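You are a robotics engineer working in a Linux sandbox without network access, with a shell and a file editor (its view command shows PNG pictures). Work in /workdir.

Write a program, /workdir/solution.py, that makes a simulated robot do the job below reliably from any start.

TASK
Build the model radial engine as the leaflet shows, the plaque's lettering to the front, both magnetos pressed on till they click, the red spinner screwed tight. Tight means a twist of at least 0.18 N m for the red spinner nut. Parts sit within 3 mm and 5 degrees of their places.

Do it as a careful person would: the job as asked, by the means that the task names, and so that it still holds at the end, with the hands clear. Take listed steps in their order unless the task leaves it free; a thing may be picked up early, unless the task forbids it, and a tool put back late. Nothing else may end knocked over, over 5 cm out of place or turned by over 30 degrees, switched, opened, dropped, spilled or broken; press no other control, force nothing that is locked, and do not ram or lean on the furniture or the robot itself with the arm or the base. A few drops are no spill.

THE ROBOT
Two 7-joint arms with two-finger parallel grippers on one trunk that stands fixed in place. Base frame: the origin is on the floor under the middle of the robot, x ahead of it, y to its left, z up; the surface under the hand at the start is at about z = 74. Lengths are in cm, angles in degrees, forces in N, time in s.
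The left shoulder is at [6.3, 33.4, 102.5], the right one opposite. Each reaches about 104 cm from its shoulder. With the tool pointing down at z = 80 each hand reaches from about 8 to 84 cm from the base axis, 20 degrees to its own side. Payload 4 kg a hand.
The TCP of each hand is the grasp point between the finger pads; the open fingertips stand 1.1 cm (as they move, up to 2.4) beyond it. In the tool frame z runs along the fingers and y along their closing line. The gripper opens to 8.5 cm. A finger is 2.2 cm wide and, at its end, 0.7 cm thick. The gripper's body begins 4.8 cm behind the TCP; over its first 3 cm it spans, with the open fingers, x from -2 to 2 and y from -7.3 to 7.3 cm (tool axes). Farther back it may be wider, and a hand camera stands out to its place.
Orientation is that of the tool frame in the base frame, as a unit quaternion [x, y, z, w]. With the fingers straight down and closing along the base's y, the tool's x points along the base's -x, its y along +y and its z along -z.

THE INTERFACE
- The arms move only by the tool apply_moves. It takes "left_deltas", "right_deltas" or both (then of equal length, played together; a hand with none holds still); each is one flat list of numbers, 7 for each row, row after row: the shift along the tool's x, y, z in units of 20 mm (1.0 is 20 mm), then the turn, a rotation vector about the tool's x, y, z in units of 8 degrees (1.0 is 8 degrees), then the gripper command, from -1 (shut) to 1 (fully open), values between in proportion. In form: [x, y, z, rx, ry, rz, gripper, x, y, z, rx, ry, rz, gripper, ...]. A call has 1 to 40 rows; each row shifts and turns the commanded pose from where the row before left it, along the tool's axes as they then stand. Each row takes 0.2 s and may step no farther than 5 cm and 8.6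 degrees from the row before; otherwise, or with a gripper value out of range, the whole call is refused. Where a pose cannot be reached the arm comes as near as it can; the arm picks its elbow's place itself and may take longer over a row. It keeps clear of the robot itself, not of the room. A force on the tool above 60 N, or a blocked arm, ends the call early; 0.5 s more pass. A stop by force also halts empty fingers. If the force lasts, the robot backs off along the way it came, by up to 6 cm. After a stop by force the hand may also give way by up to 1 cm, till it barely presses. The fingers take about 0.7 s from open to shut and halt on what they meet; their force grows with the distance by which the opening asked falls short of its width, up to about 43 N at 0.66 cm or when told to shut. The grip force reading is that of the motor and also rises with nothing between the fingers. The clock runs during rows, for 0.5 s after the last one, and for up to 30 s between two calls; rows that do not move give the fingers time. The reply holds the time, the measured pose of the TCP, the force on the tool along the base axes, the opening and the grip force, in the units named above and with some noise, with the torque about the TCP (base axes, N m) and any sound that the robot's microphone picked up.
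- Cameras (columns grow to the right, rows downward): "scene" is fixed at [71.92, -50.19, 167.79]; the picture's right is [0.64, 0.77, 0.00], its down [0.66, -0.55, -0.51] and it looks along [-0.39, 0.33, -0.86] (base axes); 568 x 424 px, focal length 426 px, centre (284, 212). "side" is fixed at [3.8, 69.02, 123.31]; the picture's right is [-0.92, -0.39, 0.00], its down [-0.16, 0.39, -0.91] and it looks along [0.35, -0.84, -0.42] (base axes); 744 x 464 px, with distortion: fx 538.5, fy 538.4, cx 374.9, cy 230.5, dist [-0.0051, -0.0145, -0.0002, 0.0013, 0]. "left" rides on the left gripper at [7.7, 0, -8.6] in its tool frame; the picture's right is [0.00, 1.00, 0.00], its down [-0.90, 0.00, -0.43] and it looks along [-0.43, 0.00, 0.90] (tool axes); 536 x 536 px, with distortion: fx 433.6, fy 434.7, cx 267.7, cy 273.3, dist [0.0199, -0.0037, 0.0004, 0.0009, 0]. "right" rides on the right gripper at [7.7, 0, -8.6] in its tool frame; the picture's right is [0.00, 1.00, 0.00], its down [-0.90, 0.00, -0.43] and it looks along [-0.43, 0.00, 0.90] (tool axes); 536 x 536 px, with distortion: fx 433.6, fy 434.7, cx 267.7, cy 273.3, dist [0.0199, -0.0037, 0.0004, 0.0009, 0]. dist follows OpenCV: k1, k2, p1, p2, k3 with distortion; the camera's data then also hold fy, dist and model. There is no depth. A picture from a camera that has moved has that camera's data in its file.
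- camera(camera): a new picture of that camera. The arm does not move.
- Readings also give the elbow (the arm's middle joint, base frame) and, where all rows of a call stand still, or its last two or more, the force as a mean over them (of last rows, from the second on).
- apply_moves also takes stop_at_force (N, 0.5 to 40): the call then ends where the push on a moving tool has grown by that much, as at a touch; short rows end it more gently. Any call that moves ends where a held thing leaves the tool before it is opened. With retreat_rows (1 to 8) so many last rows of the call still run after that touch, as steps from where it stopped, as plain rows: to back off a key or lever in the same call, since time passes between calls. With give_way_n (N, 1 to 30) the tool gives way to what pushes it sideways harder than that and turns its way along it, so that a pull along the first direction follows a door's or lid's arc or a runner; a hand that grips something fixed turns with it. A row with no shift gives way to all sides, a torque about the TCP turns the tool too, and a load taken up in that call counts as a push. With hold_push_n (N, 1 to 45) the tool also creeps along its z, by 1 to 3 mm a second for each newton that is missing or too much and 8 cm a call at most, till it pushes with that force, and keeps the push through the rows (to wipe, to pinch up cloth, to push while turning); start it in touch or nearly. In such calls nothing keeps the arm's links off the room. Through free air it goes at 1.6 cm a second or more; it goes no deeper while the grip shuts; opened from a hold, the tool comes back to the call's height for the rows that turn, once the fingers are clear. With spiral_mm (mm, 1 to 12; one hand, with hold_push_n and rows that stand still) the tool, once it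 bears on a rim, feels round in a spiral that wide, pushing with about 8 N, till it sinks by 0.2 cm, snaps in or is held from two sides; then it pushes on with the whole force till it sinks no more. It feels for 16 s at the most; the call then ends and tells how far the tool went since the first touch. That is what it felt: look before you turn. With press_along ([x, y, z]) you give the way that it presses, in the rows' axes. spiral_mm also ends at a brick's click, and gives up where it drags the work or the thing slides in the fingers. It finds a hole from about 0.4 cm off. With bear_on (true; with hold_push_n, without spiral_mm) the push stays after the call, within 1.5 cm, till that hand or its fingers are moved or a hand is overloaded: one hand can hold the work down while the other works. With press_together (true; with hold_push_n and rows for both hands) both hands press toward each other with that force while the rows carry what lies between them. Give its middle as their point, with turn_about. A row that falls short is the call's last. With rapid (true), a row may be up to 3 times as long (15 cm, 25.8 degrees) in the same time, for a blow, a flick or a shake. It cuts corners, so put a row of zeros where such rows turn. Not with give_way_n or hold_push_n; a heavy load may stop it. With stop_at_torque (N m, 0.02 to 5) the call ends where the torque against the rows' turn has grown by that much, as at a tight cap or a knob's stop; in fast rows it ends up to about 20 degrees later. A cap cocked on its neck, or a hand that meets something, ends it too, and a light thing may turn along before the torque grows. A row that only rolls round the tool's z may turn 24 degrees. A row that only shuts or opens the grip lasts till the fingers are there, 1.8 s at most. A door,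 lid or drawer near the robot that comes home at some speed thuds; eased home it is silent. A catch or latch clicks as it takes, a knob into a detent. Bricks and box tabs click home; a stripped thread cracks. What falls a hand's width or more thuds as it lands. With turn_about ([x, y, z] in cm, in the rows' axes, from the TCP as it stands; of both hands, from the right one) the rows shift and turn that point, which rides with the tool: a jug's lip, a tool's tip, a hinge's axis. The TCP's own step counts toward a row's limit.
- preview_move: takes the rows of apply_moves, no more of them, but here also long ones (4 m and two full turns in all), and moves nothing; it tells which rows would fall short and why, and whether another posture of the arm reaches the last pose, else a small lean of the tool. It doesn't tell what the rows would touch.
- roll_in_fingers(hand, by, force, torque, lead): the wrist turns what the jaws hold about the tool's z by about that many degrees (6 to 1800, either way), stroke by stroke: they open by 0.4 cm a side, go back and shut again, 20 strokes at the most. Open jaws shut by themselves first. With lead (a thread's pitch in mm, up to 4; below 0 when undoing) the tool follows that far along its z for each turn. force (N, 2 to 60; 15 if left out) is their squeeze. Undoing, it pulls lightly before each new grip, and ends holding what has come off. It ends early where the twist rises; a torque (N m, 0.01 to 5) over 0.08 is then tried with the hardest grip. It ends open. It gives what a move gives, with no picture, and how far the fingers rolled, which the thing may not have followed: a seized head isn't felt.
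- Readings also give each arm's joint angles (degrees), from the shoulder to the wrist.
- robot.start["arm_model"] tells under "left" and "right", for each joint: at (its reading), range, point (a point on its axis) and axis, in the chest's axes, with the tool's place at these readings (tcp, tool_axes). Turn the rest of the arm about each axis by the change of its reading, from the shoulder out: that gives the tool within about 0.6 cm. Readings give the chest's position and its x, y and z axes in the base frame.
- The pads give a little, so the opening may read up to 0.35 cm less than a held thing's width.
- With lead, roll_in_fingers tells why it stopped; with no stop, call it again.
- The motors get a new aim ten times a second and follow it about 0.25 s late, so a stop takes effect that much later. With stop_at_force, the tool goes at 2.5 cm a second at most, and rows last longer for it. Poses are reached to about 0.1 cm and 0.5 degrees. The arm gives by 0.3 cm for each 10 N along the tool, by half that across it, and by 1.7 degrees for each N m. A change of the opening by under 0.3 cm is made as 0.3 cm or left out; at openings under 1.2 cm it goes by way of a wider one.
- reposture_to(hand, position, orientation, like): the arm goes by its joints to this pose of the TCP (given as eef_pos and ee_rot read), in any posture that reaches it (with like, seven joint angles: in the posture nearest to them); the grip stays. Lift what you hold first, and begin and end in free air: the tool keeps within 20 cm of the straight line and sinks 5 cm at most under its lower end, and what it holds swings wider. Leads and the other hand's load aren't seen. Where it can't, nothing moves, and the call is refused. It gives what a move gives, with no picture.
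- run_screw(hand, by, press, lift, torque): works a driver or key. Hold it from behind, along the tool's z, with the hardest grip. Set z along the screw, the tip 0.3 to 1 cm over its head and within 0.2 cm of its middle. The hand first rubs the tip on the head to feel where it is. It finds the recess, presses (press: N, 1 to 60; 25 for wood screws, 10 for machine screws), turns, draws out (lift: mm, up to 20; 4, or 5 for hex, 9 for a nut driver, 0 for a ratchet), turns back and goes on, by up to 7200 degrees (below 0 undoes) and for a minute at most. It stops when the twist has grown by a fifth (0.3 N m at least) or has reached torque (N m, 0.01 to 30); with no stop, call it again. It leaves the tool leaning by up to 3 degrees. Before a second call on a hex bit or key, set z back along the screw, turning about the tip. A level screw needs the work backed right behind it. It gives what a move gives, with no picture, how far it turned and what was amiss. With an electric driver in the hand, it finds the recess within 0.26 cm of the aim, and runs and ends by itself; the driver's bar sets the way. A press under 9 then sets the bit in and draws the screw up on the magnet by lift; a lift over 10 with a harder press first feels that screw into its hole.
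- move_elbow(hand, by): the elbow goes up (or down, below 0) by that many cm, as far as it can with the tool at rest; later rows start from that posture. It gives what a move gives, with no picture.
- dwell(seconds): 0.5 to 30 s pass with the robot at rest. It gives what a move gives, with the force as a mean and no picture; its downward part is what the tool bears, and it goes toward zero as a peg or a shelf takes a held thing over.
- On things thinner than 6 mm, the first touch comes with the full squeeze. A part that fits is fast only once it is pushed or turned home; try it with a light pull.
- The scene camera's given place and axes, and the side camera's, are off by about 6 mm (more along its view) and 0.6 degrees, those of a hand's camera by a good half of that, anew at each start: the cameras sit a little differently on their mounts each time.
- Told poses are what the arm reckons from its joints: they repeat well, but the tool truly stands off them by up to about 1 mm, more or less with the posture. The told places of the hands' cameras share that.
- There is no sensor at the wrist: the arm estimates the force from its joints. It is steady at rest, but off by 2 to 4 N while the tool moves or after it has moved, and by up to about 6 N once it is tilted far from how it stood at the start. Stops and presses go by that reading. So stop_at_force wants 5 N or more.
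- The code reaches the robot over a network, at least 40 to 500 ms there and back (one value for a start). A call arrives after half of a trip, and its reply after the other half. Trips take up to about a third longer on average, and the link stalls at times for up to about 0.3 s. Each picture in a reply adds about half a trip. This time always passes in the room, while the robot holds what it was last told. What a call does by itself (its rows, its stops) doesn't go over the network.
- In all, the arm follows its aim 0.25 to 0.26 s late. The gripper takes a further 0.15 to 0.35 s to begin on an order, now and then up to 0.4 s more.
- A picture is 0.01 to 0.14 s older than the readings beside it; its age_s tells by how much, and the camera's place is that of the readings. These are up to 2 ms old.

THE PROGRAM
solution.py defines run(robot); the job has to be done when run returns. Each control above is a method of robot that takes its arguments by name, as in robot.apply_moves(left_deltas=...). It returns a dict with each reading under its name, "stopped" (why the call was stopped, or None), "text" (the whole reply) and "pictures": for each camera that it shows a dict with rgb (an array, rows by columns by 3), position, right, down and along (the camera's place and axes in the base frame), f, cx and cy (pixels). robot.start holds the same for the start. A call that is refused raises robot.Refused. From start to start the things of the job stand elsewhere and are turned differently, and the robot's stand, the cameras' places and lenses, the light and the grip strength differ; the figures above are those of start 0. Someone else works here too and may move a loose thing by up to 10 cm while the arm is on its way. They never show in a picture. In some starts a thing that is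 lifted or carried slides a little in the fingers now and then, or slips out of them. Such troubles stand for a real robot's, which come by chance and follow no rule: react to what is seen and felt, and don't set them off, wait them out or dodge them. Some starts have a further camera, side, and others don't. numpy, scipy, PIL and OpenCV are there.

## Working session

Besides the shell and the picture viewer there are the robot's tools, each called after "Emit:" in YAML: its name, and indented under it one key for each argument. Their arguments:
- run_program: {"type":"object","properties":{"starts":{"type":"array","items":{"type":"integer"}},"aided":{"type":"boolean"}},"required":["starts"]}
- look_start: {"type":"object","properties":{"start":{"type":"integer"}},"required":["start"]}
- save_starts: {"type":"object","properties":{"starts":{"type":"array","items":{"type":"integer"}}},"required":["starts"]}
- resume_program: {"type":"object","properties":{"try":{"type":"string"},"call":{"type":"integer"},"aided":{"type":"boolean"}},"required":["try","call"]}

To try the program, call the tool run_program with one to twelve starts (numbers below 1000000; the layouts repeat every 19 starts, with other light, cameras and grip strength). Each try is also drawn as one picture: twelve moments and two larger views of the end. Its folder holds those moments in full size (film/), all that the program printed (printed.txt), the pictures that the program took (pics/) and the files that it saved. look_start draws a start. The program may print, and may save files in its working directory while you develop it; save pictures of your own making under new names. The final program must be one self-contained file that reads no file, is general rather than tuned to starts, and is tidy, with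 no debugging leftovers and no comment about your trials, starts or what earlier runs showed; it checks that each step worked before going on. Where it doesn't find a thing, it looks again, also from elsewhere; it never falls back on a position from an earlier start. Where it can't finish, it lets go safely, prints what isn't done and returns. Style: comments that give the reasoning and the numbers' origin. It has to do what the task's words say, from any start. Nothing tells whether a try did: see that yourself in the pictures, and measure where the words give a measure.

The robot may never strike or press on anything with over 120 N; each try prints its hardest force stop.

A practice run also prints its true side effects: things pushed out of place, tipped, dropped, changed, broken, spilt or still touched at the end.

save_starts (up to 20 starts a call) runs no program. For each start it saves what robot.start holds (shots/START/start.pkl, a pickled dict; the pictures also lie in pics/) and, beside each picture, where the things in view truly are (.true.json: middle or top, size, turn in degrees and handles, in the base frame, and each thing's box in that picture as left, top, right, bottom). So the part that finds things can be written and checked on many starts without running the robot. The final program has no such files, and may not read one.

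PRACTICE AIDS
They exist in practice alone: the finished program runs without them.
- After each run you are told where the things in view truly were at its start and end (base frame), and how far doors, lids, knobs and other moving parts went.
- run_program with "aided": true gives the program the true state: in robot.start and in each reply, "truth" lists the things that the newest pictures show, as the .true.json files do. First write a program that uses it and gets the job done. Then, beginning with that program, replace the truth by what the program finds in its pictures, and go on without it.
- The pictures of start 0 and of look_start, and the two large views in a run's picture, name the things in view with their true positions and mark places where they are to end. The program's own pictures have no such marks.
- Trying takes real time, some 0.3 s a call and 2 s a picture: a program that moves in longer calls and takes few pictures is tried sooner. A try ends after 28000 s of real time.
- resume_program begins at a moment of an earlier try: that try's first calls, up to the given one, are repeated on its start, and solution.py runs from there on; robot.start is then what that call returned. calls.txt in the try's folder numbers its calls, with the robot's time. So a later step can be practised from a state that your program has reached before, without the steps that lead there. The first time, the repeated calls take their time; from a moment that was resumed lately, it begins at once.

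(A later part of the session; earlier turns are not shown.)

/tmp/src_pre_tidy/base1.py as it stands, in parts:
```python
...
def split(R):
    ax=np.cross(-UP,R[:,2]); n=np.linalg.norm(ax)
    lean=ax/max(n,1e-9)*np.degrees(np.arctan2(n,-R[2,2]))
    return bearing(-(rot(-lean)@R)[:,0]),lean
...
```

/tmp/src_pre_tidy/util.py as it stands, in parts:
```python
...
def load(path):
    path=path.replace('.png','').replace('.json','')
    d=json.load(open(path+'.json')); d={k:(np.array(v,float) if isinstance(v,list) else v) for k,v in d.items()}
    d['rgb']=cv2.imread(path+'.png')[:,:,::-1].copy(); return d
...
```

```bash
cd /workdir && cat > /tmp/sh.py <<'E'
import sys,glob,json,cv2,numpy as np,os
run,a,b=sys.argv[1],int(sys.argv[2]),int(sys.argv[3]); W=int(sys.argv[4]) if len(sys.argv)>4 else 300
fs=[f for f in sorted(glob.glob(f'runs/{run}/pics/*.png')) if a<=int(os.path.basename(f).split('_')[0])<=b]
ims=[]
for f in fs:
    im=cv2.resize(cv2.imread(f),(W,W),interpolation=cv2.INTER_AREA); j=json.load(open(f[:-3]+'json'))
    cv2.putText(im,os.path.basename(f)[:-4],(3,14),0,.5,(0,255,255),1); ims.append(im)
    r,d,al=(np.array(j[k]) for k in('right','down','along'))
    z=-.43*d+.9*al; x=-.9*d-.43*al
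    tcp=np.array(j['position'])-7.7*x+8.6*z
    print(os.path.basename(f),tcp.round(1),z.round(2),x.round(2))
n=1500//W
while len(ims)%n: ims.append(np.zeros_like(ims[0]))
cv2.imwrite('v/a.png',np.vstack([np.hstack(ims[i:i+n]) for i in range(0,len(ims),n)]))
E
python3 /tmp/sh.py 030_start3803 266 372
```

```text
266_left.png [ 56.1  -5.7 100.3] [-0. -0. -1.] [ 0.97  0.25 -0.  ]
269_left.png [55.3 -6.  88.3] [ 0.21  0.05 -0.97] [0.94 0.24 0.21]
272_left.png [55.2 -6.  86.4] [ 0.2   0.05 -0.98] [0.94 0.25 0.21]
277_left.png [55.2 -6.1 87.7] [ 0.2   0.05 -0.98] [0.94 0.25 0.21]
282_left.png [52.8 12.  84.6] [-0.  0. -1.] [0.16 0.98 0.  ]
284_left.png [53.2 11.4 84.7] [ 0. -0. -1.] [ 0.98 -0.17  0.  ]
292_left.png [52.1 11.2 80.7] [-0.2  -0.07 -0.97] [-0.91 -0.34  0.21]
300_left.png [ 58.7  -8.7 100.2] [ 0.03 -0.03 -1.  ] [ 0.4   0.91 -0.02]
303_left.png [58.4 -9.7 88.3] [ 0.08  0.19 -0.98] [0.4  0.89 0.2 ]
307_left.png [58.3 -9.6 86.4] [ 0.07  0.19 -0.98] [0.4  0.89 0.2 ]
312_left.png [58.4 -9.6 87.6] [ 0.08  0.19 -0.98] [0.4  0.89 0.21]
316_left.png [57.2 22.6 84.7] [ 0. -0. -1.] [-0.68  0.73 -0.  ]
318_left.png [58.  22.5 84.8] [ 0.    0.01 -1.  ] [0.72 0.69 0.01]
326_left.png [57.3 21.3 80.7] [-0. -0. -1.] [-0.33 -0.94  0.  ]
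335_left.png [ 65.   -4.9 100.3] [ 0.13 -0.08 -0.98] [-0.99  0.07 -0.14]
339_left.png [50.  18.5 97.8] [-0. -0. -1.] [-0.92 -0.38  0.  ]
341_left.png [60.2 14.1 97.7] [-0.01  0.   -1.  ] [ 0.38 -0.92 -0.  ]
343_left.png [64.5 24.3 97.8] [ 0. -0. -1.] [0.92 0.38 0.  ]
345_left.png [54.2 28.6 97.8] [ 0.  0. -1.] [-0.38  0.92 -0.  ]
353_right.png [41.9 10.5 84.8] [-0. -0. -1.] [-0.96 -0.26  0.  ]
355_right.png [42.2 11.  84.7] [-0. -0. -1.] [-0.26  0.96  0.  ]
362_right.png [42.6  9.6 80.6] [ 0.08  0.09 -0.99] [ 0.54 -0.84 -0.04]
371_right.png [ 62.7  -8.5 100.4] [-0. -0. -1.] [-0.46  0.88 -0.  ]
```

View /workdir/v/a.png

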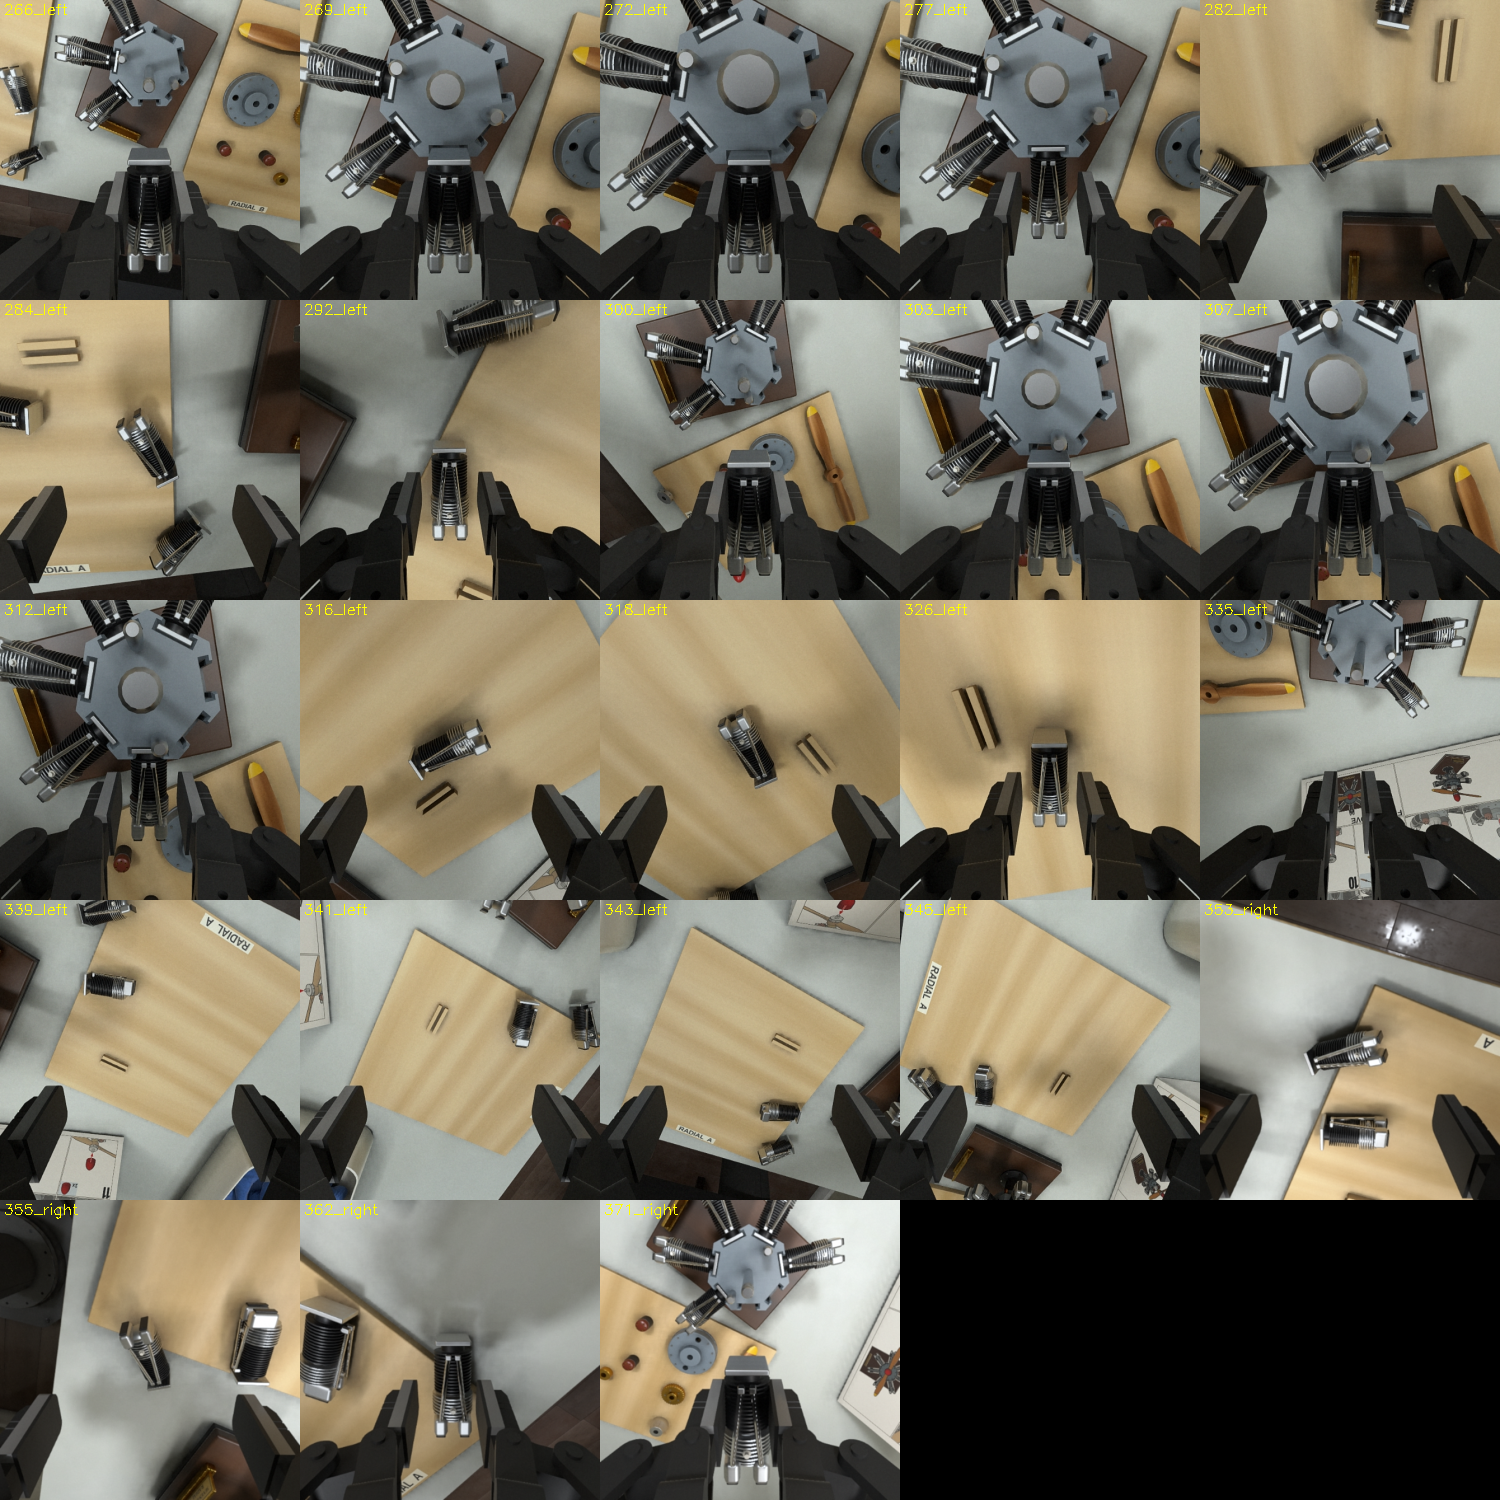

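```bash
cd /workdir && python3 /tmp/sh.py 030_start3803 372 465
```

```text
374_right.png [63.1 -9.5 88.6] [-0.1   0.18 -0.98] [-0.45  0.87  0.21]
377_right.png [63.1 -9.4 86.7] [-0.1   0.18 -0.98] [-0.45  0.87  0.21]
382_right.png [63.1 -9.5 88. ] [-0.1   0.18 -0.98] [-0.46  0.86  0.21]
388_left.png [49.6 13.1 84.6] [-0.  0. -1.] [-0.98 -0.19  0.  ]
390_left.png [50.2 12.7 84.6] [-0.  0. -1.] [ 0.19 -0.98 -0.  ]
392_left.png [50.5 13.3 84.6] [ 0.   -0.01 -1.  ] [0.98 0.19 0.  ]
394_left.png [50.  13.7 84.5] [ 0.  0. -1.] [-0.18  0.98  0.  ]
402_left.png [49.1 13.  80.1] [ 0.37  0.12 -0.92] [-0.9  -0.19 -0.39]
415_left.png [ 65.   -5.  100.3] [ 0.09 -0.06 -0.99] [-0.99  0.07 -0.09]
418_left.png [34.9  5.5 97.8] [-0. -0. -1.] [-1.    0.04  0.  ]
420_left.png [42.4 -2.5 97.8] [-0.  0. -1.] [-0.04 -1.   -0.  ]
422_left.png [50.4  5.  97.8] [-0. -0. -1.] [ 1.   -0.04 -0.  ]
425_left.png [42.9 13.1 97.8] [ 0.  0. -1.] [0.03 1.   0.  ]
429_left.png [ 65.   -5.  100.3] [ 0.09 -0.06 -0.99] [-0.99  0.07 -0.09]
434_right.png [52.7 -3.6 97.9] [ 0.  0. -1.] [-0.99  0.13  0.  ]
436_right.png [61.5  3.2 97.9] [-0.   -0.01 -1.  ] [ 0.13  0.99 -0.01]
439_right.png [68.4 -5.5 97.9] [ 0.05  0.02 -1.  ] [ 0.99 -0.13  0.04]
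442_right.png [ 59.5 -12.3  97.9] [ 0.  0. -1.] [-0.13 -0.99 -0.  ]
449_left.png [46.1 19.5 97.8] [ 0.   -0.01 -1.  ] [-0.92 -0.38  0.  ]
451_left.png [56.5 15.3 97.8] [-0.  0. -1.] [ 0.39 -0.92 -0.  ]
453_left.png [60.6 25.5 97.8] [ 0.01 -0.   -1.  ] [0.92 0.38 0.  ]
455_left.png [50.4 29.7 97.8] [ 0.  0. -1.] [-0.38  0.92  0.  ]
461_right.png [ 48.5 -23.4  97.9] [-0. -0. -1.] [-0.88  0.47  0.  ]
463_right.png [ 59.1 -20.   97.9] [-0.  0. -1.] [0.47 0.88 0.  ]
465_right.png [ 62.2 -30.7  98. ] [ 0.  0. -1.] [ 0.88 -0.47 -0.  ]
```

View /workdir/v/a.png

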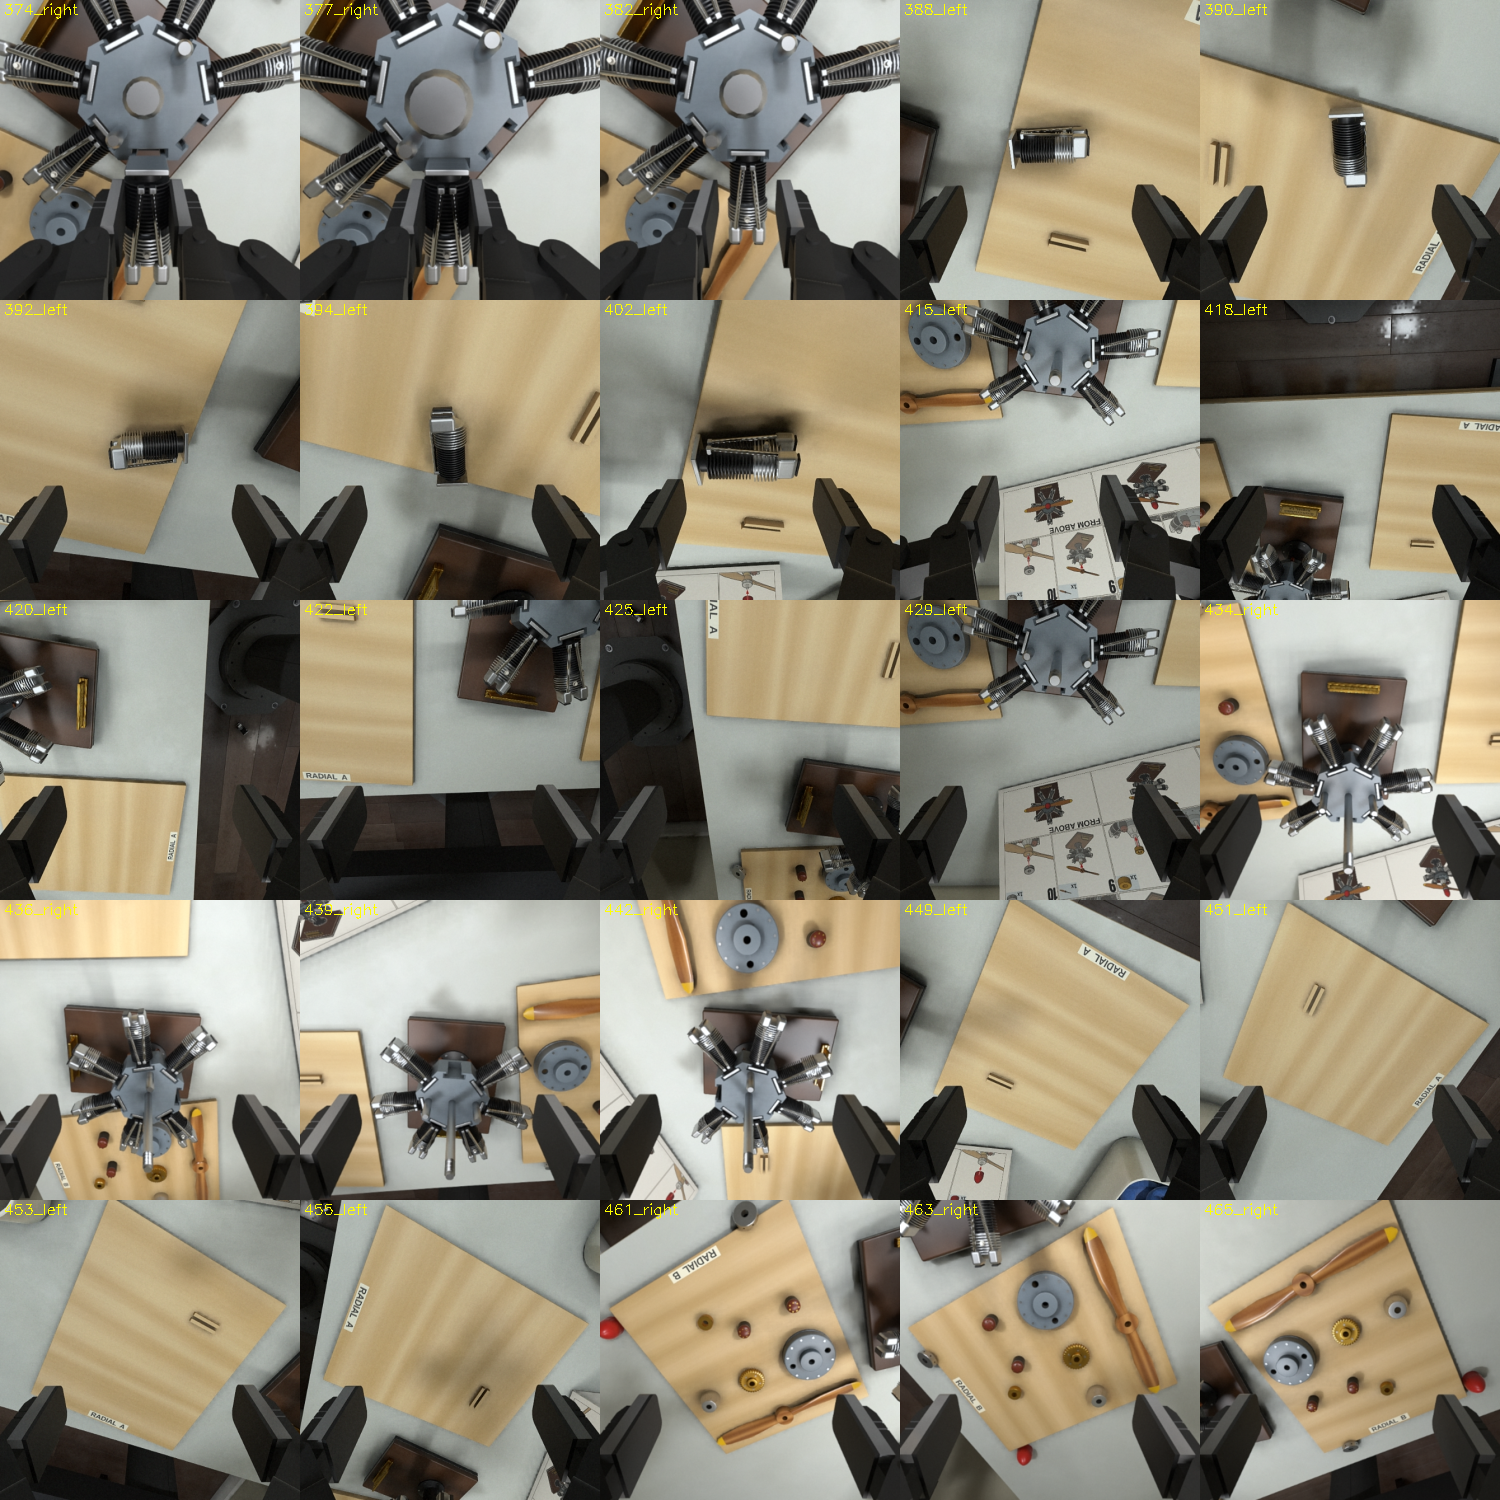

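```bash
cd /workdir && ls runs/030_start3808/pics/*.png | wc -l; python3 /tmp/sh.py 030_start3808 240 560 214
```

```text
201
243_left.png [ 37.5  -4.6 100.3] [-0. -0. -1.] [-0.99  0.12  0.  ]
247_left.png [33.1  9.9 84.7] [ 0. -0. -1.] [-0.99  0.08 -0.  ]
249_left.png [33.5  9.4 84.8] [-0. -0. -1.] [-0.08 -0.99  0.  ]
255_left.png [32.8  9.6 80.8] [-0.18 -0.1  -0.98] [-0.85 -0.48  0.21]
263_left.png [ 37.4  -4.6 100.3] [ 0.  0. -1.] [-0.99  0.12 -0.  ]
266_left.png [30.1  9.8 97.8] [ 0.  0. -1.] [-1.    0.02 -0.  ]
268_left.png [37.7  1.8 97.8] [-0. -0. -1.] [-0.02 -1.    0.  ]
271_left.png [45.7  9.4 97.8] [ 0.  0. -1.] [ 1.   -0.02  0.  ]
273_left.png [38.1 17.4 97.8] [ 0.  0. -1.] [0.02 1.   0.  ]
277_left.png [44.3 22.9 84.6] [-0. -0. -1.] [-0.52  0.85  0.  ]
279_left.png [44.9 22.7 84.6] [-0.    0.01 -1.  ] [0.85 0.51 0.  ]
284_left.png [45.1 22.9 80.7] [ 0.17  0.12 -0.98] [0.82 0.53 0.21]
292_left.png [ 33.7   0.3 100.3] [ 0.  0. -1.] [-0.18 -0.98 -0.  ]
296_left.png [33.9  1.3 88.6] [-0.04 -0.2  -0.98] [-0.17 -0.96  0.2 ]
299_left.png [33.8  1.3 86.7] [-0.04 -0.2  -0.98] [-0.17 -0.96  0.2 ]
304_left.png [33.8  1.2 87.8] [-0.03 -0.15 -0.99] [-0.17 -0.97  0.15]
309_left.png [37.6 20.2 84.6] [-0. -0. -1.] [ 0.76 -0.64 -0.  ]
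311_left.png [36.9 20.2 84.7] [ 0. -0. -1.] [-0.64 -0.77  0.  ]
315_left.png [37.1 20.3 80.7] [-0.09 -0.19 -0.98] [-0.41 -0.89  0.21]
322_left.png [ 29.8  -0.6 100.3] [ 0.01 -0.   -1.  ] [ 0.65 -0.75  0.01]
325_left.png [29.3  0.1 88.3] [ 0.13 -0.15 -0.98] [ 0.65 -0.73  0.2 ]
328_left.png [29.2  0.  86.2] [ 0.14 -0.16 -0.97] [ 0.65 -0.73  0.21]
333_left.png [29.2  0.1 87.6] [ 0.13 -0.15 -0.98] [ 0.64 -0.74  0.2 ]
338_left.png [50.8  9.9 84.6] [ 0.  0. -1.] [0.93 0.36 0.  ]
340_left.png [50.5  9.2 84.7] [ 0.01  0.   -1.  ] [ 0.36 -0.93 -0.  ]
344_left.png [50.6  9.4 80.7] [ 0.12 -0.17 -0.98] [ 0.57 -0.79  0.21]
350_left.png [ 28.4  -4.3 100.3] [ 0.   -0.01 -1.  ] [1.   0.05 0.  ]
354_left.png [27.3 -4.3 88.3] [ 0.21  0.01 -0.98] [0.97 0.06 0.21]
357_left.png [27.4 -4.4 86.4] [ 0.2   0.01 -0.98] [0.98 0.05 0.2 ]
362_left.png [27.4 -4.4 87.7] [ 0.21  0.01 -0.98] [0.97 0.05 0.21]
366_left.png [26.6 21.7 84.5] [ 0. -0. -1.] [-0.07  1.   -0.  ]
368_left.png [27.  21.2 84.7] [ 0.  0. -1.] [1.   0.07 0.  ]
374_left.png [26.7 21.6 81.1] [ 0.12  0.28 -0.95] [0.4  0.86 0.3 ]
385_left.png [ 37.   -5.9 100.3] [-0.  0. -1.] [-0.92  0.39  0.  ]
388_left.png [38.1 -6.5 88.7] [-0.29  0.11 -0.95] [-0.87  0.37  0.31]
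392_left.png [38.1 -6.3 86.8] [-0.29  0.11 -0.95] [-0.87  0.37  0.31]
397_left.png [38.1 -6.4 88.1] [-0.29  0.12 -0.95] [-0.87  0.37  0.31]
401_left.png [42.8 30.3 87. ] [-0. -0. -1.] [-0.84 -0.54  0.  ]
403_left.png [45.  29.9 87. ] [ 0.  0. -1.] [ 0.53 -0.84 -0.  ]
409_left.png [45.2 31.3 80.8] [-0.  0. -1.] [ 0.99  0.13 -0.  ]
416_left.png [ 30.3  -7.8 100.3] [ 0. -0. -1.] [0.58 0.81 0.  ]
419_left.png [29.8 -8.3 88.6] [-0.  0. -1.] [0.58 0.81 0.  ]
422_left.png [29.8 -8.4 86.5] [ 0.  0. -1.] [0.59 0.81 0.  ]
427_left.png [29.8 -8.3 87.8] [-0.01  0.01 -1.  ] [0.58 0.81 0.  ]
431_left.png [38.2 10.8 89. ] [-0.    0.01 -1.  ] [-0.32  0.95  0.01]
433_left.png [41.6  9.2 89.1] [ 0.  0. -1.] [0.95 0.31 0.  ]
435_left.png [39.9  5.9 89.3] [ 0. -0. -1.] [ 0.32 -0.95  0.  ]
438_left.png [36.5  7.5 89.3] [-0.  0. -1.] [-0.95 -0.32 -0.  ]
444_left.png [39.4  9.6 79.9] [-0.19 -0.71 -0.67] [ 0.17  0.65 -0.74]
457_left.png [37.3 14.9 80.3] [-0.58 -0.33 -0.74] [-0.64 -0.37  0.67]
464_left.png [36.  14.4 84.7] [ 0.    0.01 -1.  ] [-1.   -0.07 -0.  ]
466_left.png [36.5 14.  84.7] [-0.01 -0.   -1.  ] [ 0.07 -1.    0.  ]
468_left.png [37.  14.6 84.7] [ 0.  0. -1.] [1.   0.06 0.  ]
470_left.png [36.5 14.9 84.7] [ 0.  0. -1.] [-0.07  1.    0.  ]
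482_left.png [ 37.4  -4.7 100.4] [-0.  0. -1.] [-0.99  0.12  0.  ]
485_left.png [35.9 14.6 84.6] [ 0.  0. -1.] [-0.99 -0.07 -0.  ]
487_left.png [36.6 14.1 84.5] [-0. -0. -1.] [ 0.07 -0.99  0.  ]
489_left.png [37.  14.6 84.5] [ 0.  0. -1.] [0.99 0.07 0.  ]
491_left.png [36.4 15.1 84.5] [ 0. -0. -1.] [-0.07  1.   -0.  ]
503_left.png [ 37.3  -4.7 100.4] [ 0.  0. -1.] [-0.99  0.12 -0.  ]
510_right.png [35.9 14.5 84.7] [ 0.  0. -1.] [-0.92 -0.38 -0.  ]
512_right.png [36.1 15.2 84.6] [-0.  0. -1.] [-0.38  0.92  0.  ]
514_right.png [36.9 14.9 84.6] [ 0.  0. -1.] [0.92 0.38 0.  ]
517_right.png [36.6 14.2 84.6] [-0.  0. -1.] [ 0.39 -0.92 -0.  ]
524_right.png [35.5 14.5 80.3] [ 0.4   0.18 -0.89] [-0.77 -0.46 -0.44]
533_right.png [50.6 -0.1 79.3] [-0.46  0.79 -0.41] [-0.2   0.36  0.91]
541_right.png [49.4  1.  83.8] [-0. -0. -1.] [-1.   -0.05  0.  ]
543_right.png [50.   1.5 83.8] [-0.    0.01 -1.  ] [-0.05  1.    0.01]
549_right.png [50.5  1.2 79.9] [ 0.19  0.1  -0.97] [0.85 0.47 0.21]
555_right.png [ 34.   -8.4 100.4] [ 0.  0. -1.] [-0.26  0.96  0.  ]
558_right.png [34.4 -9.2 88.3] [-0.05  0.2  -0.98] [-0.26  0.94  0.21]
```

View /workdir/v/a.png

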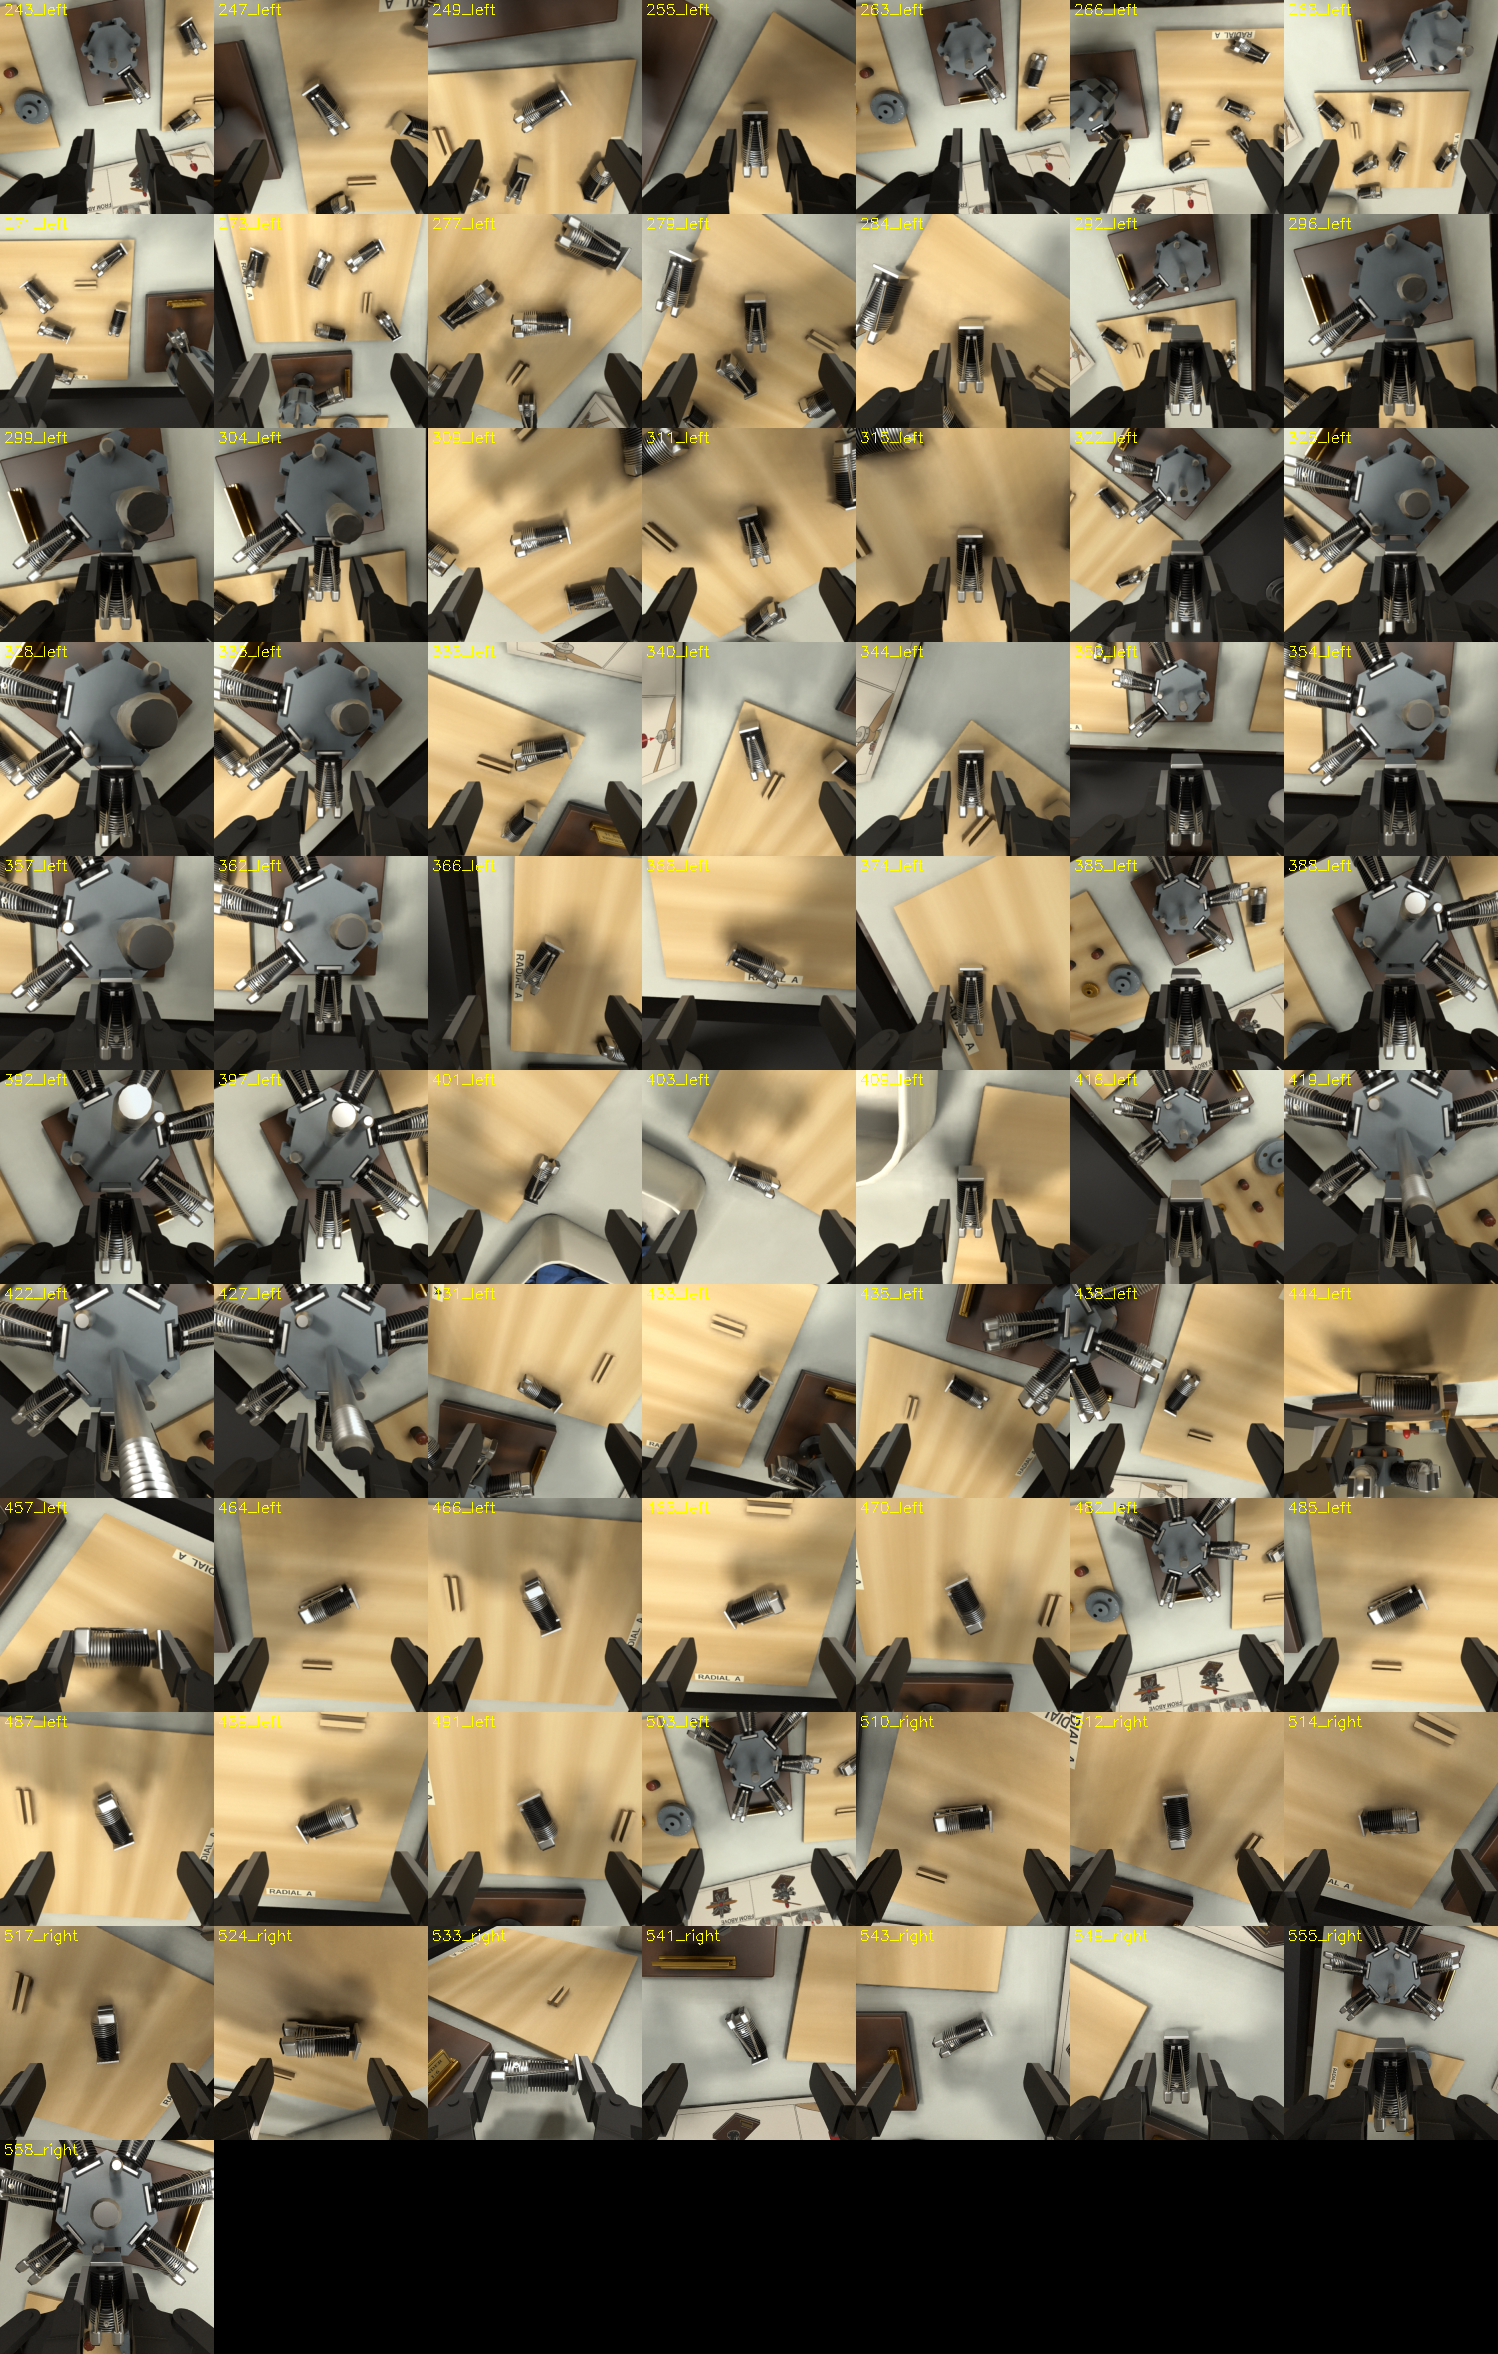

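```bash
cd /workdir && ls -t /tmp/*.py | head -30; cat /tmp/p.py | head -80; grep -n "def beyond" -A14 src/p40_find.py; ls runs/*/state*.pkl | sed 's/\/state.*//' | sort -u | tr '\n' ' '
```

```text
/tmp/sh.py
/tmp/ed.py
/tmp/a11.py
/tmp/el2.py
/tmp/a10.py
/tmp/a9.py
/tmp/el.py
/tmp/a8.py
/tmp/a7.py
/tmp/a6.py
/tmp/a5.py
/tmp/a4.py
/tmp/a3.py
/tmp/a2.py
/tmp/a1.py
/tmp/x.py
/tmp/z.py
/tmp/y.py
/tmp/raw.py
/tmp/final_023.py
/tmp/p2_old.py
/tmp/dev_old.py
/tmp/all.py
/tmp/tidy2.py
/tmp/tidy1.py
/tmp/c.py
/tmp/end.py
/tmp/b.py
/tmp/m.py
/tmp/a.py
exec(open('/tmp/g.py').read())
class R: start=pickle.load(open('/workdir/shots/0/start.pkl','rb'))
R.start.setdefault('text','')
hands=[Hand(R,'left'),Hand(R,'right')]
def desc(p):
    a=p.thing.T@p.spin@inv(p.held); b=p.goal@inv(p.held)
    return '%s c%.1f w%.1f d%.1f %d>%d%s'%(p.hand.side[0],p.cost,p.width,fingertip(p.width)-apply(p.held,[q[0] for q in PINCHES[p.thing.name] if q[2]==p.width][0])[2],np.sign(a[2,0])*angle(a[:3,2],-UP),np.sign(b[2,0])*angle(b[:3,2],-UP),' aside' if norm(p.aside)>0 else '')
def simulate(b):
    o=[]
    for name in SEATS:
        while b.seats[name]:
            things=sorted([t for t in b.loose if t.name==name],key=lambda t:t.tilt); t0=time.time()
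            if not things: o.append('NO '+name); break
            for k in range(4):
                p=next(filter(None,(plan_fitting(b,hands,t) for t in things)),None)
                if p: break
                q=next(filter(None,(plan_setting_down(b,hands,t) for t in things)),None)
                if not q: break
                o.append('[relay %d>%d %s]'%(q.thing.tilt,angle(q.goal[:3,2],UP),desc(q))); q.thing.T=q.goal; things=[q.thing]
                if q.thing.tilt<45: T=turned(q.goal,swing(q.goal[:3,2],UP)); q.thing.T=shifted(T,-UP*b.height(q.thing.shape,T))
            if not p: o.append('FAIL '+name); b.seats[name].pop(); continue
            o.append('%s %s%s'%(name[:3],desc(p),' SLOW%d'%(time.time()-t0) if time.time()-t0>12 else '')); b.loose.remove(p.thing); b.fill(name,p.seat)
    return '; '.join(o)
if __name__=='__main__':
  for i in sys.argv[1:]:
    b,V,L,res=setup(int(i))
    for t in b.loose: t.T=shifted(t.T,-UP*b.height(t.shape,t.T))
    print(DATA[int(i)][-2:],simulate(b),flush=True)
207:    def beyond(self, points):
208-        """How far each point is behind, to the left of and to the right of the boards."""
209-        corners = np.concatenate([board.hull for board in self.boards])
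210-        low, high = corners.min(0), corners.max(0)
211-        return points[..., 0] - high[0], points[..., 1] - high[1], low[1] - points[..., 1]
212-
213-    def seeing(self, place, radius, views):
214-        """The three nearest views that show the place with this much around it."""
215-        def distance(view):
216-            return norm(view.camera[:3, 3] - place)
217-
218-        def shows_it(view):
219-            return view.shows(view.project(place)[0], min(radius * view.focal[0] / distance(view), 90))
220-        return sorted(filter(shows_it, views), key=distance)[:3]
221-
runs/012_start38 runs/016_start19 runs/016_start39 runs/016_start40 runs/017_start19 runs/017_start39 runs/017_start40 runs/017_start41 runs/018_start42 runs/018_start43 runs/018_start44 runs/018_start45 runs/018_start46 runs/019_start52 runs/019_start53 runs/019_start54 runs/020_start67 runs/020_start73 runs/020_start85 runs/021_start102 runs/021_start68 runs/021_start69 runs/021_start70 runs/021_start75 runs/021_start93 runs/021_start98 runs/022_start57 runs/022_start58 runs/022_start59 runs/022_start61 runs/022_start62 runs/022_start63 runs/025_start1900 runs/025_start1904 runs/025_start1909 runs/025_start1911 runs/025_start1914 runs/025_start1918 runs/026_start1903 runs/026_start1904 runs/026_start1907 runs/026_start1912 runs/026_start1914 runs/026_start1918 runs/027_start1900 runs/027_start1908 runs/027_start1910 runs/027_start1913 runs/027_start1915 runs/027_start1917 runs/029_start3800 runs/029_start3802 runs/029_start3805 runs/029_start3810 runs/029_start3811 runs/029_start3814 runs/029_start3815 
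```

```bash
cd /workdir && cat src/log.py | cut -c1-220; cat /tmp/e.py
```

```text
# ======== development logging (not part of the final program) ========
import json, pickle, time, os, sys, traceback
np.set_printoptions(precision=2, suppress=True, linewidth=200)
NAMES={'engine cylinder':'cylinder','brass plaque':'plaque','wooden propeller':'propeller'}
def d6(A,B):
    D=inv(A)@B; return np.r_[D[:3,3],rotvec(D)]
class Spy:
    def __init__(s,robot): s.r=robot; s.start=robot.start; s.Refused=robot.Refused; s.n=0; s.t=0; s.truth=None; s.job=None; s.e=open('elbow.txt','w'); s.f=open('trace.txt','w'); s.t0=time.time(); s.wait=0; s.pics=[]; s.b
    def say(s,*a): print('%d %.0fs'%(s.n,s.t),*a,file=s.f,flush=True)
    def __getattr__(s,name):
        def call(**k):
            t0=time.time()
            try: r=getattr(s.r,name)(**k)
            except s.Refused as e: s.say('REFUSED',name,e); raise
            s.wait+=time.time()-t0; s.by[name]+=round(time.time()-t0,1)
            s.n+=1; s.t=r.get('time_s',s.t); s.truth=r.get('truth') or s.truth
            if name!='camera' and s.job:
                h=s.job.hands['right' in (k.get('hand') or ' '.join(k))]; T=pose(r[h.side+'_eef_pos'],Rotation.from_quat(r[h.side+'_ee_rot']).as_matrix())
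                print(s.n,h.side,name[:6],'/'.join(sys._getframe(i).f_code.co_name for i in (2,3,4)),len(k.get(h.side+'_deltas',()))//7,*T[:3,3].round(1),*r[h.side+'_joint angles'],*r[h.side+'_elbow'],*h.arm(T)[1].round(
            x=' | '.join(l for l in r['text'].split('\n') if l and not 'allow a turn' in l and not 'so far' in l and not l.startswith(('left_','right_','chest','time_s','truth')))
            if name!='camera' and (x or name!='apply_moves'): s.say('  <',name,x.replace('; the commanded pose now lies on the row\'s line, as far along as the tool got','').replace('the force on the tool changed by as m
            return r
        return call
def watch(spy,job):
    G=globals(); say=spy.say
    def wrapfit(name):
        f=G[name]
        def g(shape,T,views,*a,**k):
            r=f(shape,T,views,*a,**k); who=sys._getframe(1).f_code.co_name
            if who in ('best','fitted','pick','check_seated','screw','calibrate','examine','measured') and not (who=='examine' and not a):
                T0=T if name=='fit' else T[0]
                say('   ',who,'%.2f/%d'%(r.score,r.size),np.r_[(r.T-T0)[:3,3],rotvec(r.T@inv(T0))] if who=='best' else d6(T0,r.T))
            return r
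        G[name]=g
    wrapfit('fit'); wrapfit('best_fit')
    def after(cls,name,fn,before=None):
        f=getattr(cls,name)
        def g(self,*a,**k):
            if before: before(self,*a)
            r=f(self,*a,**k)
            if fn: fn(self,r,*a)
            return r
        setattr(cls,name,g)
    def pic(h,v):
        who=[sys._getframe(i).f_code.co_name for i in (3,4)]
        spy.pics.append(dict(n=spy.n,tag=who[0]+'/'+who[1],side=h.side,T=h.T.tolist(),gap=h.gap,truth=spy.truth,carried=h.carried and (h.carried.name,h.carried.T.tolist()),
            stand=job.bench.stand.T.tolist() if job.bench and job.bench.stand.T is not None else None)); json.dump(spy.pics,open('log.json','w'))
        say('  pic',len(spy.pics)-1,who[0])
    after(Hand,'picture',pic)
    def feel(h,r,*p):
        who=sys._getframe(2).f_code.co_name
        if who=='feel2': who=sys._getframe(3).f_code.co_name
        if r or who!='travel': say('    feel',who,r,'left',(h.T-p[-1])[:3,3],'F',h.force,'gap',h.gap)
    after(Hand,'feel',feel)
    def trav(h,r,*p):
        if apart(h.T,p[-1])>.3 or norm(rotvec(inv(h.T)@p[-1]))>1.5: say('SHORT travel',d6(p[-1],h.T),h.joints)
    after(Hand,'travel',trav)
    def th(t): return '%s %s tilt %d'%(t.name,t.middle,t.tilt)
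    def plan(j,p,things):
        if not p: return things and say('NO PLAN',[th(t) for t in things])
        a=p.thing.T@p.spin@inv(p.held); b=p.goal@inv(p.held)
        say(' plan',th(p.thing),'%s c%.1f w%.1f lean %d>%d'%(p.hand.side,p.cost,p.width,np.sign(a[2,0])*angle(a[:3,2],-UP),np.sign(b[2,0])*angle(b[:3,2],-UP)),'held',p.held[:3,3],'aside' if norm(p.aside) else '',
            'RELAY '+th(Thing(p.thing.name,p.goal)) if p.seat is None else 'seat %s'%p.seat[:2,3])
    after(Job,'plan',plan)
    seen=collections.defaultdict(list)
    def ident(b,r,name,place,views,but=None):
        if not but: seen[name].append(r)
        if but: say('    identify %.2f/%d'%(r.score,r.size),apply(r.T,but.shape.middle)-but.middle,'tilt %d'%angle(r.T[:3,2],UP),'h %.2f'%b.height(but.shape,r.T))
    after(Bench,'identify',ident)
    def miss(b,r,*a):
        say(' found',' ; '.join(n+' '+' '.join('%.2f'%f.score for f in sorted(v,key=merit,reverse=True)[:len(b.seats[n])+1]) for n,v in seen.items() if v)); seen.clear()
    after(Bench,'find_missing',miss)
    after(Bench,'find_big',lambda b,r,name,*a:say(' big',name,['%.2f %s'%(f.score,f.T[:2,3]) for f in r]))
    after(Job,'calibrate',lambda j,r,h:say(' mount',h.side,d6(np.eye(4),h.mount.error),j.bench.stand.T[:3,3]))
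    f=G['lettering']; G['lettering']=lambda *a:(say('    lettering',f(*a)),f(*a))[1]
    after(Job,'propeller_twist',lambda j,r,v:say('    twist %.1f'%r))
    after(Hand,'close_slowly',lambda h,r,g:say('    closed',h.gap,h.force))
    after(Bench,'find_fixtures',lambda b,r,v:say(' fixtures',[(t.name,t.T[:2,3]-[b.front,0]) for t in b.fixtures]))
    if FAULT:
        drop=list(FAULT)
        def dropped(j,r,plan,views):
            h=j.hand
            if h.carried.name in drop:
                drop.remove(h.carried.name); k=int(abs(spy.start['left_eef_pos'][0])*100)
                h.go(turned(shifted(h.T,UP*(k%3)+flat(k*37.)*2),flat(k*53.)*6)); h.open_to(opening(h.gap)); raise Lost('INJECTED release',h.T[:3,3])
        after(Job,'pick',dropped)
    if ONLY:
        fo=Job.fit_one; Job.fit_one=lambda j,n:fo(j,n) if n in ONLY else None
    fs=G['follow_slide']
    def slide(part,view):
        T,m=part.T,part.middle; fs(part,view); say('      slid',part.middle-m,rotvec(part.T@inv(T)))
    G['follow_slide']=slide
    def save(j,name):
        b=j.bench; say('STEP',name,'real %d wait %d'%(time.time()-spy.t0,spy.wait))
        pickle.dump(dict(n=spy.n,front=b.front,stand=b.stand.T,boards=[t.T for t in b.boards],fix=[(t.name,t.T) for t in b.fixtures],loose=[(t.name,t.T) for t in b.loose],
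            seats={n:[i for i,s in enumerate(SEATS[n]) if any(s is x for x in v)] for n,v in b.seats.items()},hand=j.hands.index(j.hand),
            mounts=[(h.mount.error,h.mount.offsets,h.mount.white,h.command) for h in j.hands]),open('state_%d.pkl'%spy.n,'wb'))
    after(Job,'step',None,save)
def restore(job,st):
    job.bench=b=Bench(st['front']); b.stand.T=st['stand']; b.boards=[Thing('board',T) for T in st['boards']]; b.fixtures=[Thing(n,T,SHAPES.get(n,RAILS)) for n,T in (f if len(f)==2 else ('rails' if f[2,3]>74.3 else 'tub',
    b.loose=[Thing(*t) for t in st['loose']]; job.hand=job.hands[st['hand']]
    for h,m in zip(job.hands,st['mounts']): h.mount.error,h.mount.offsets,h.mount.white,h.command=m
    for n in SEATS:
        for i,s in enumerate(SEATS[n]):
            if i not in st['seats'][n]: b.fill(n,s)
RESUME=None
FAULT=()
ONLY=()
_run=run
def run(robot):
    spy=Spy(robot); init=Job.__init__
    def start(job,r):
        init(job,r); spy.job=job; watch(spy,job)
        if RESUME:
            st=pickle.loads(RESUME); restore(job,st); spy.n=st['n']; job.survey=lambda:None
    Job.__init__=start
    import builtins
    globals()['print']=lambda *a,**k:(builtins.print(*a,**k) if k else (builtins.print(spy.n,*a),spy.say('PRINT',*a)))
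    try: _run(spy)
    except Exception: print(traceback.format_exc()[-900:])
    spy.say('END real %d wait %d'%(time.time()-spy.t0,spy.wait),{k:int(v) for k,v in spy.by.items()},len(spy.pics),'rss',__import__('resource').getrusage(0).ru_maxrss//1000)
import glob
def sub(p,a,b):
    p='/workdir/src/'+p; p=glob.glob(p+'*')[0]; s=open(p).read(); assert s.count(a)==1,(p,a,s.count(a)); open(p,'w').write(s.replace(a,b))
def between(p,a,b,new):
    p='/workdir/src/'+p; p=glob.glob(p+'*')[0]; s=open(p).read(); i=s.index(a); j=s.index(b,i) if b else len(s); open(p,'w').write(s[:i]+new+s[j:])
```

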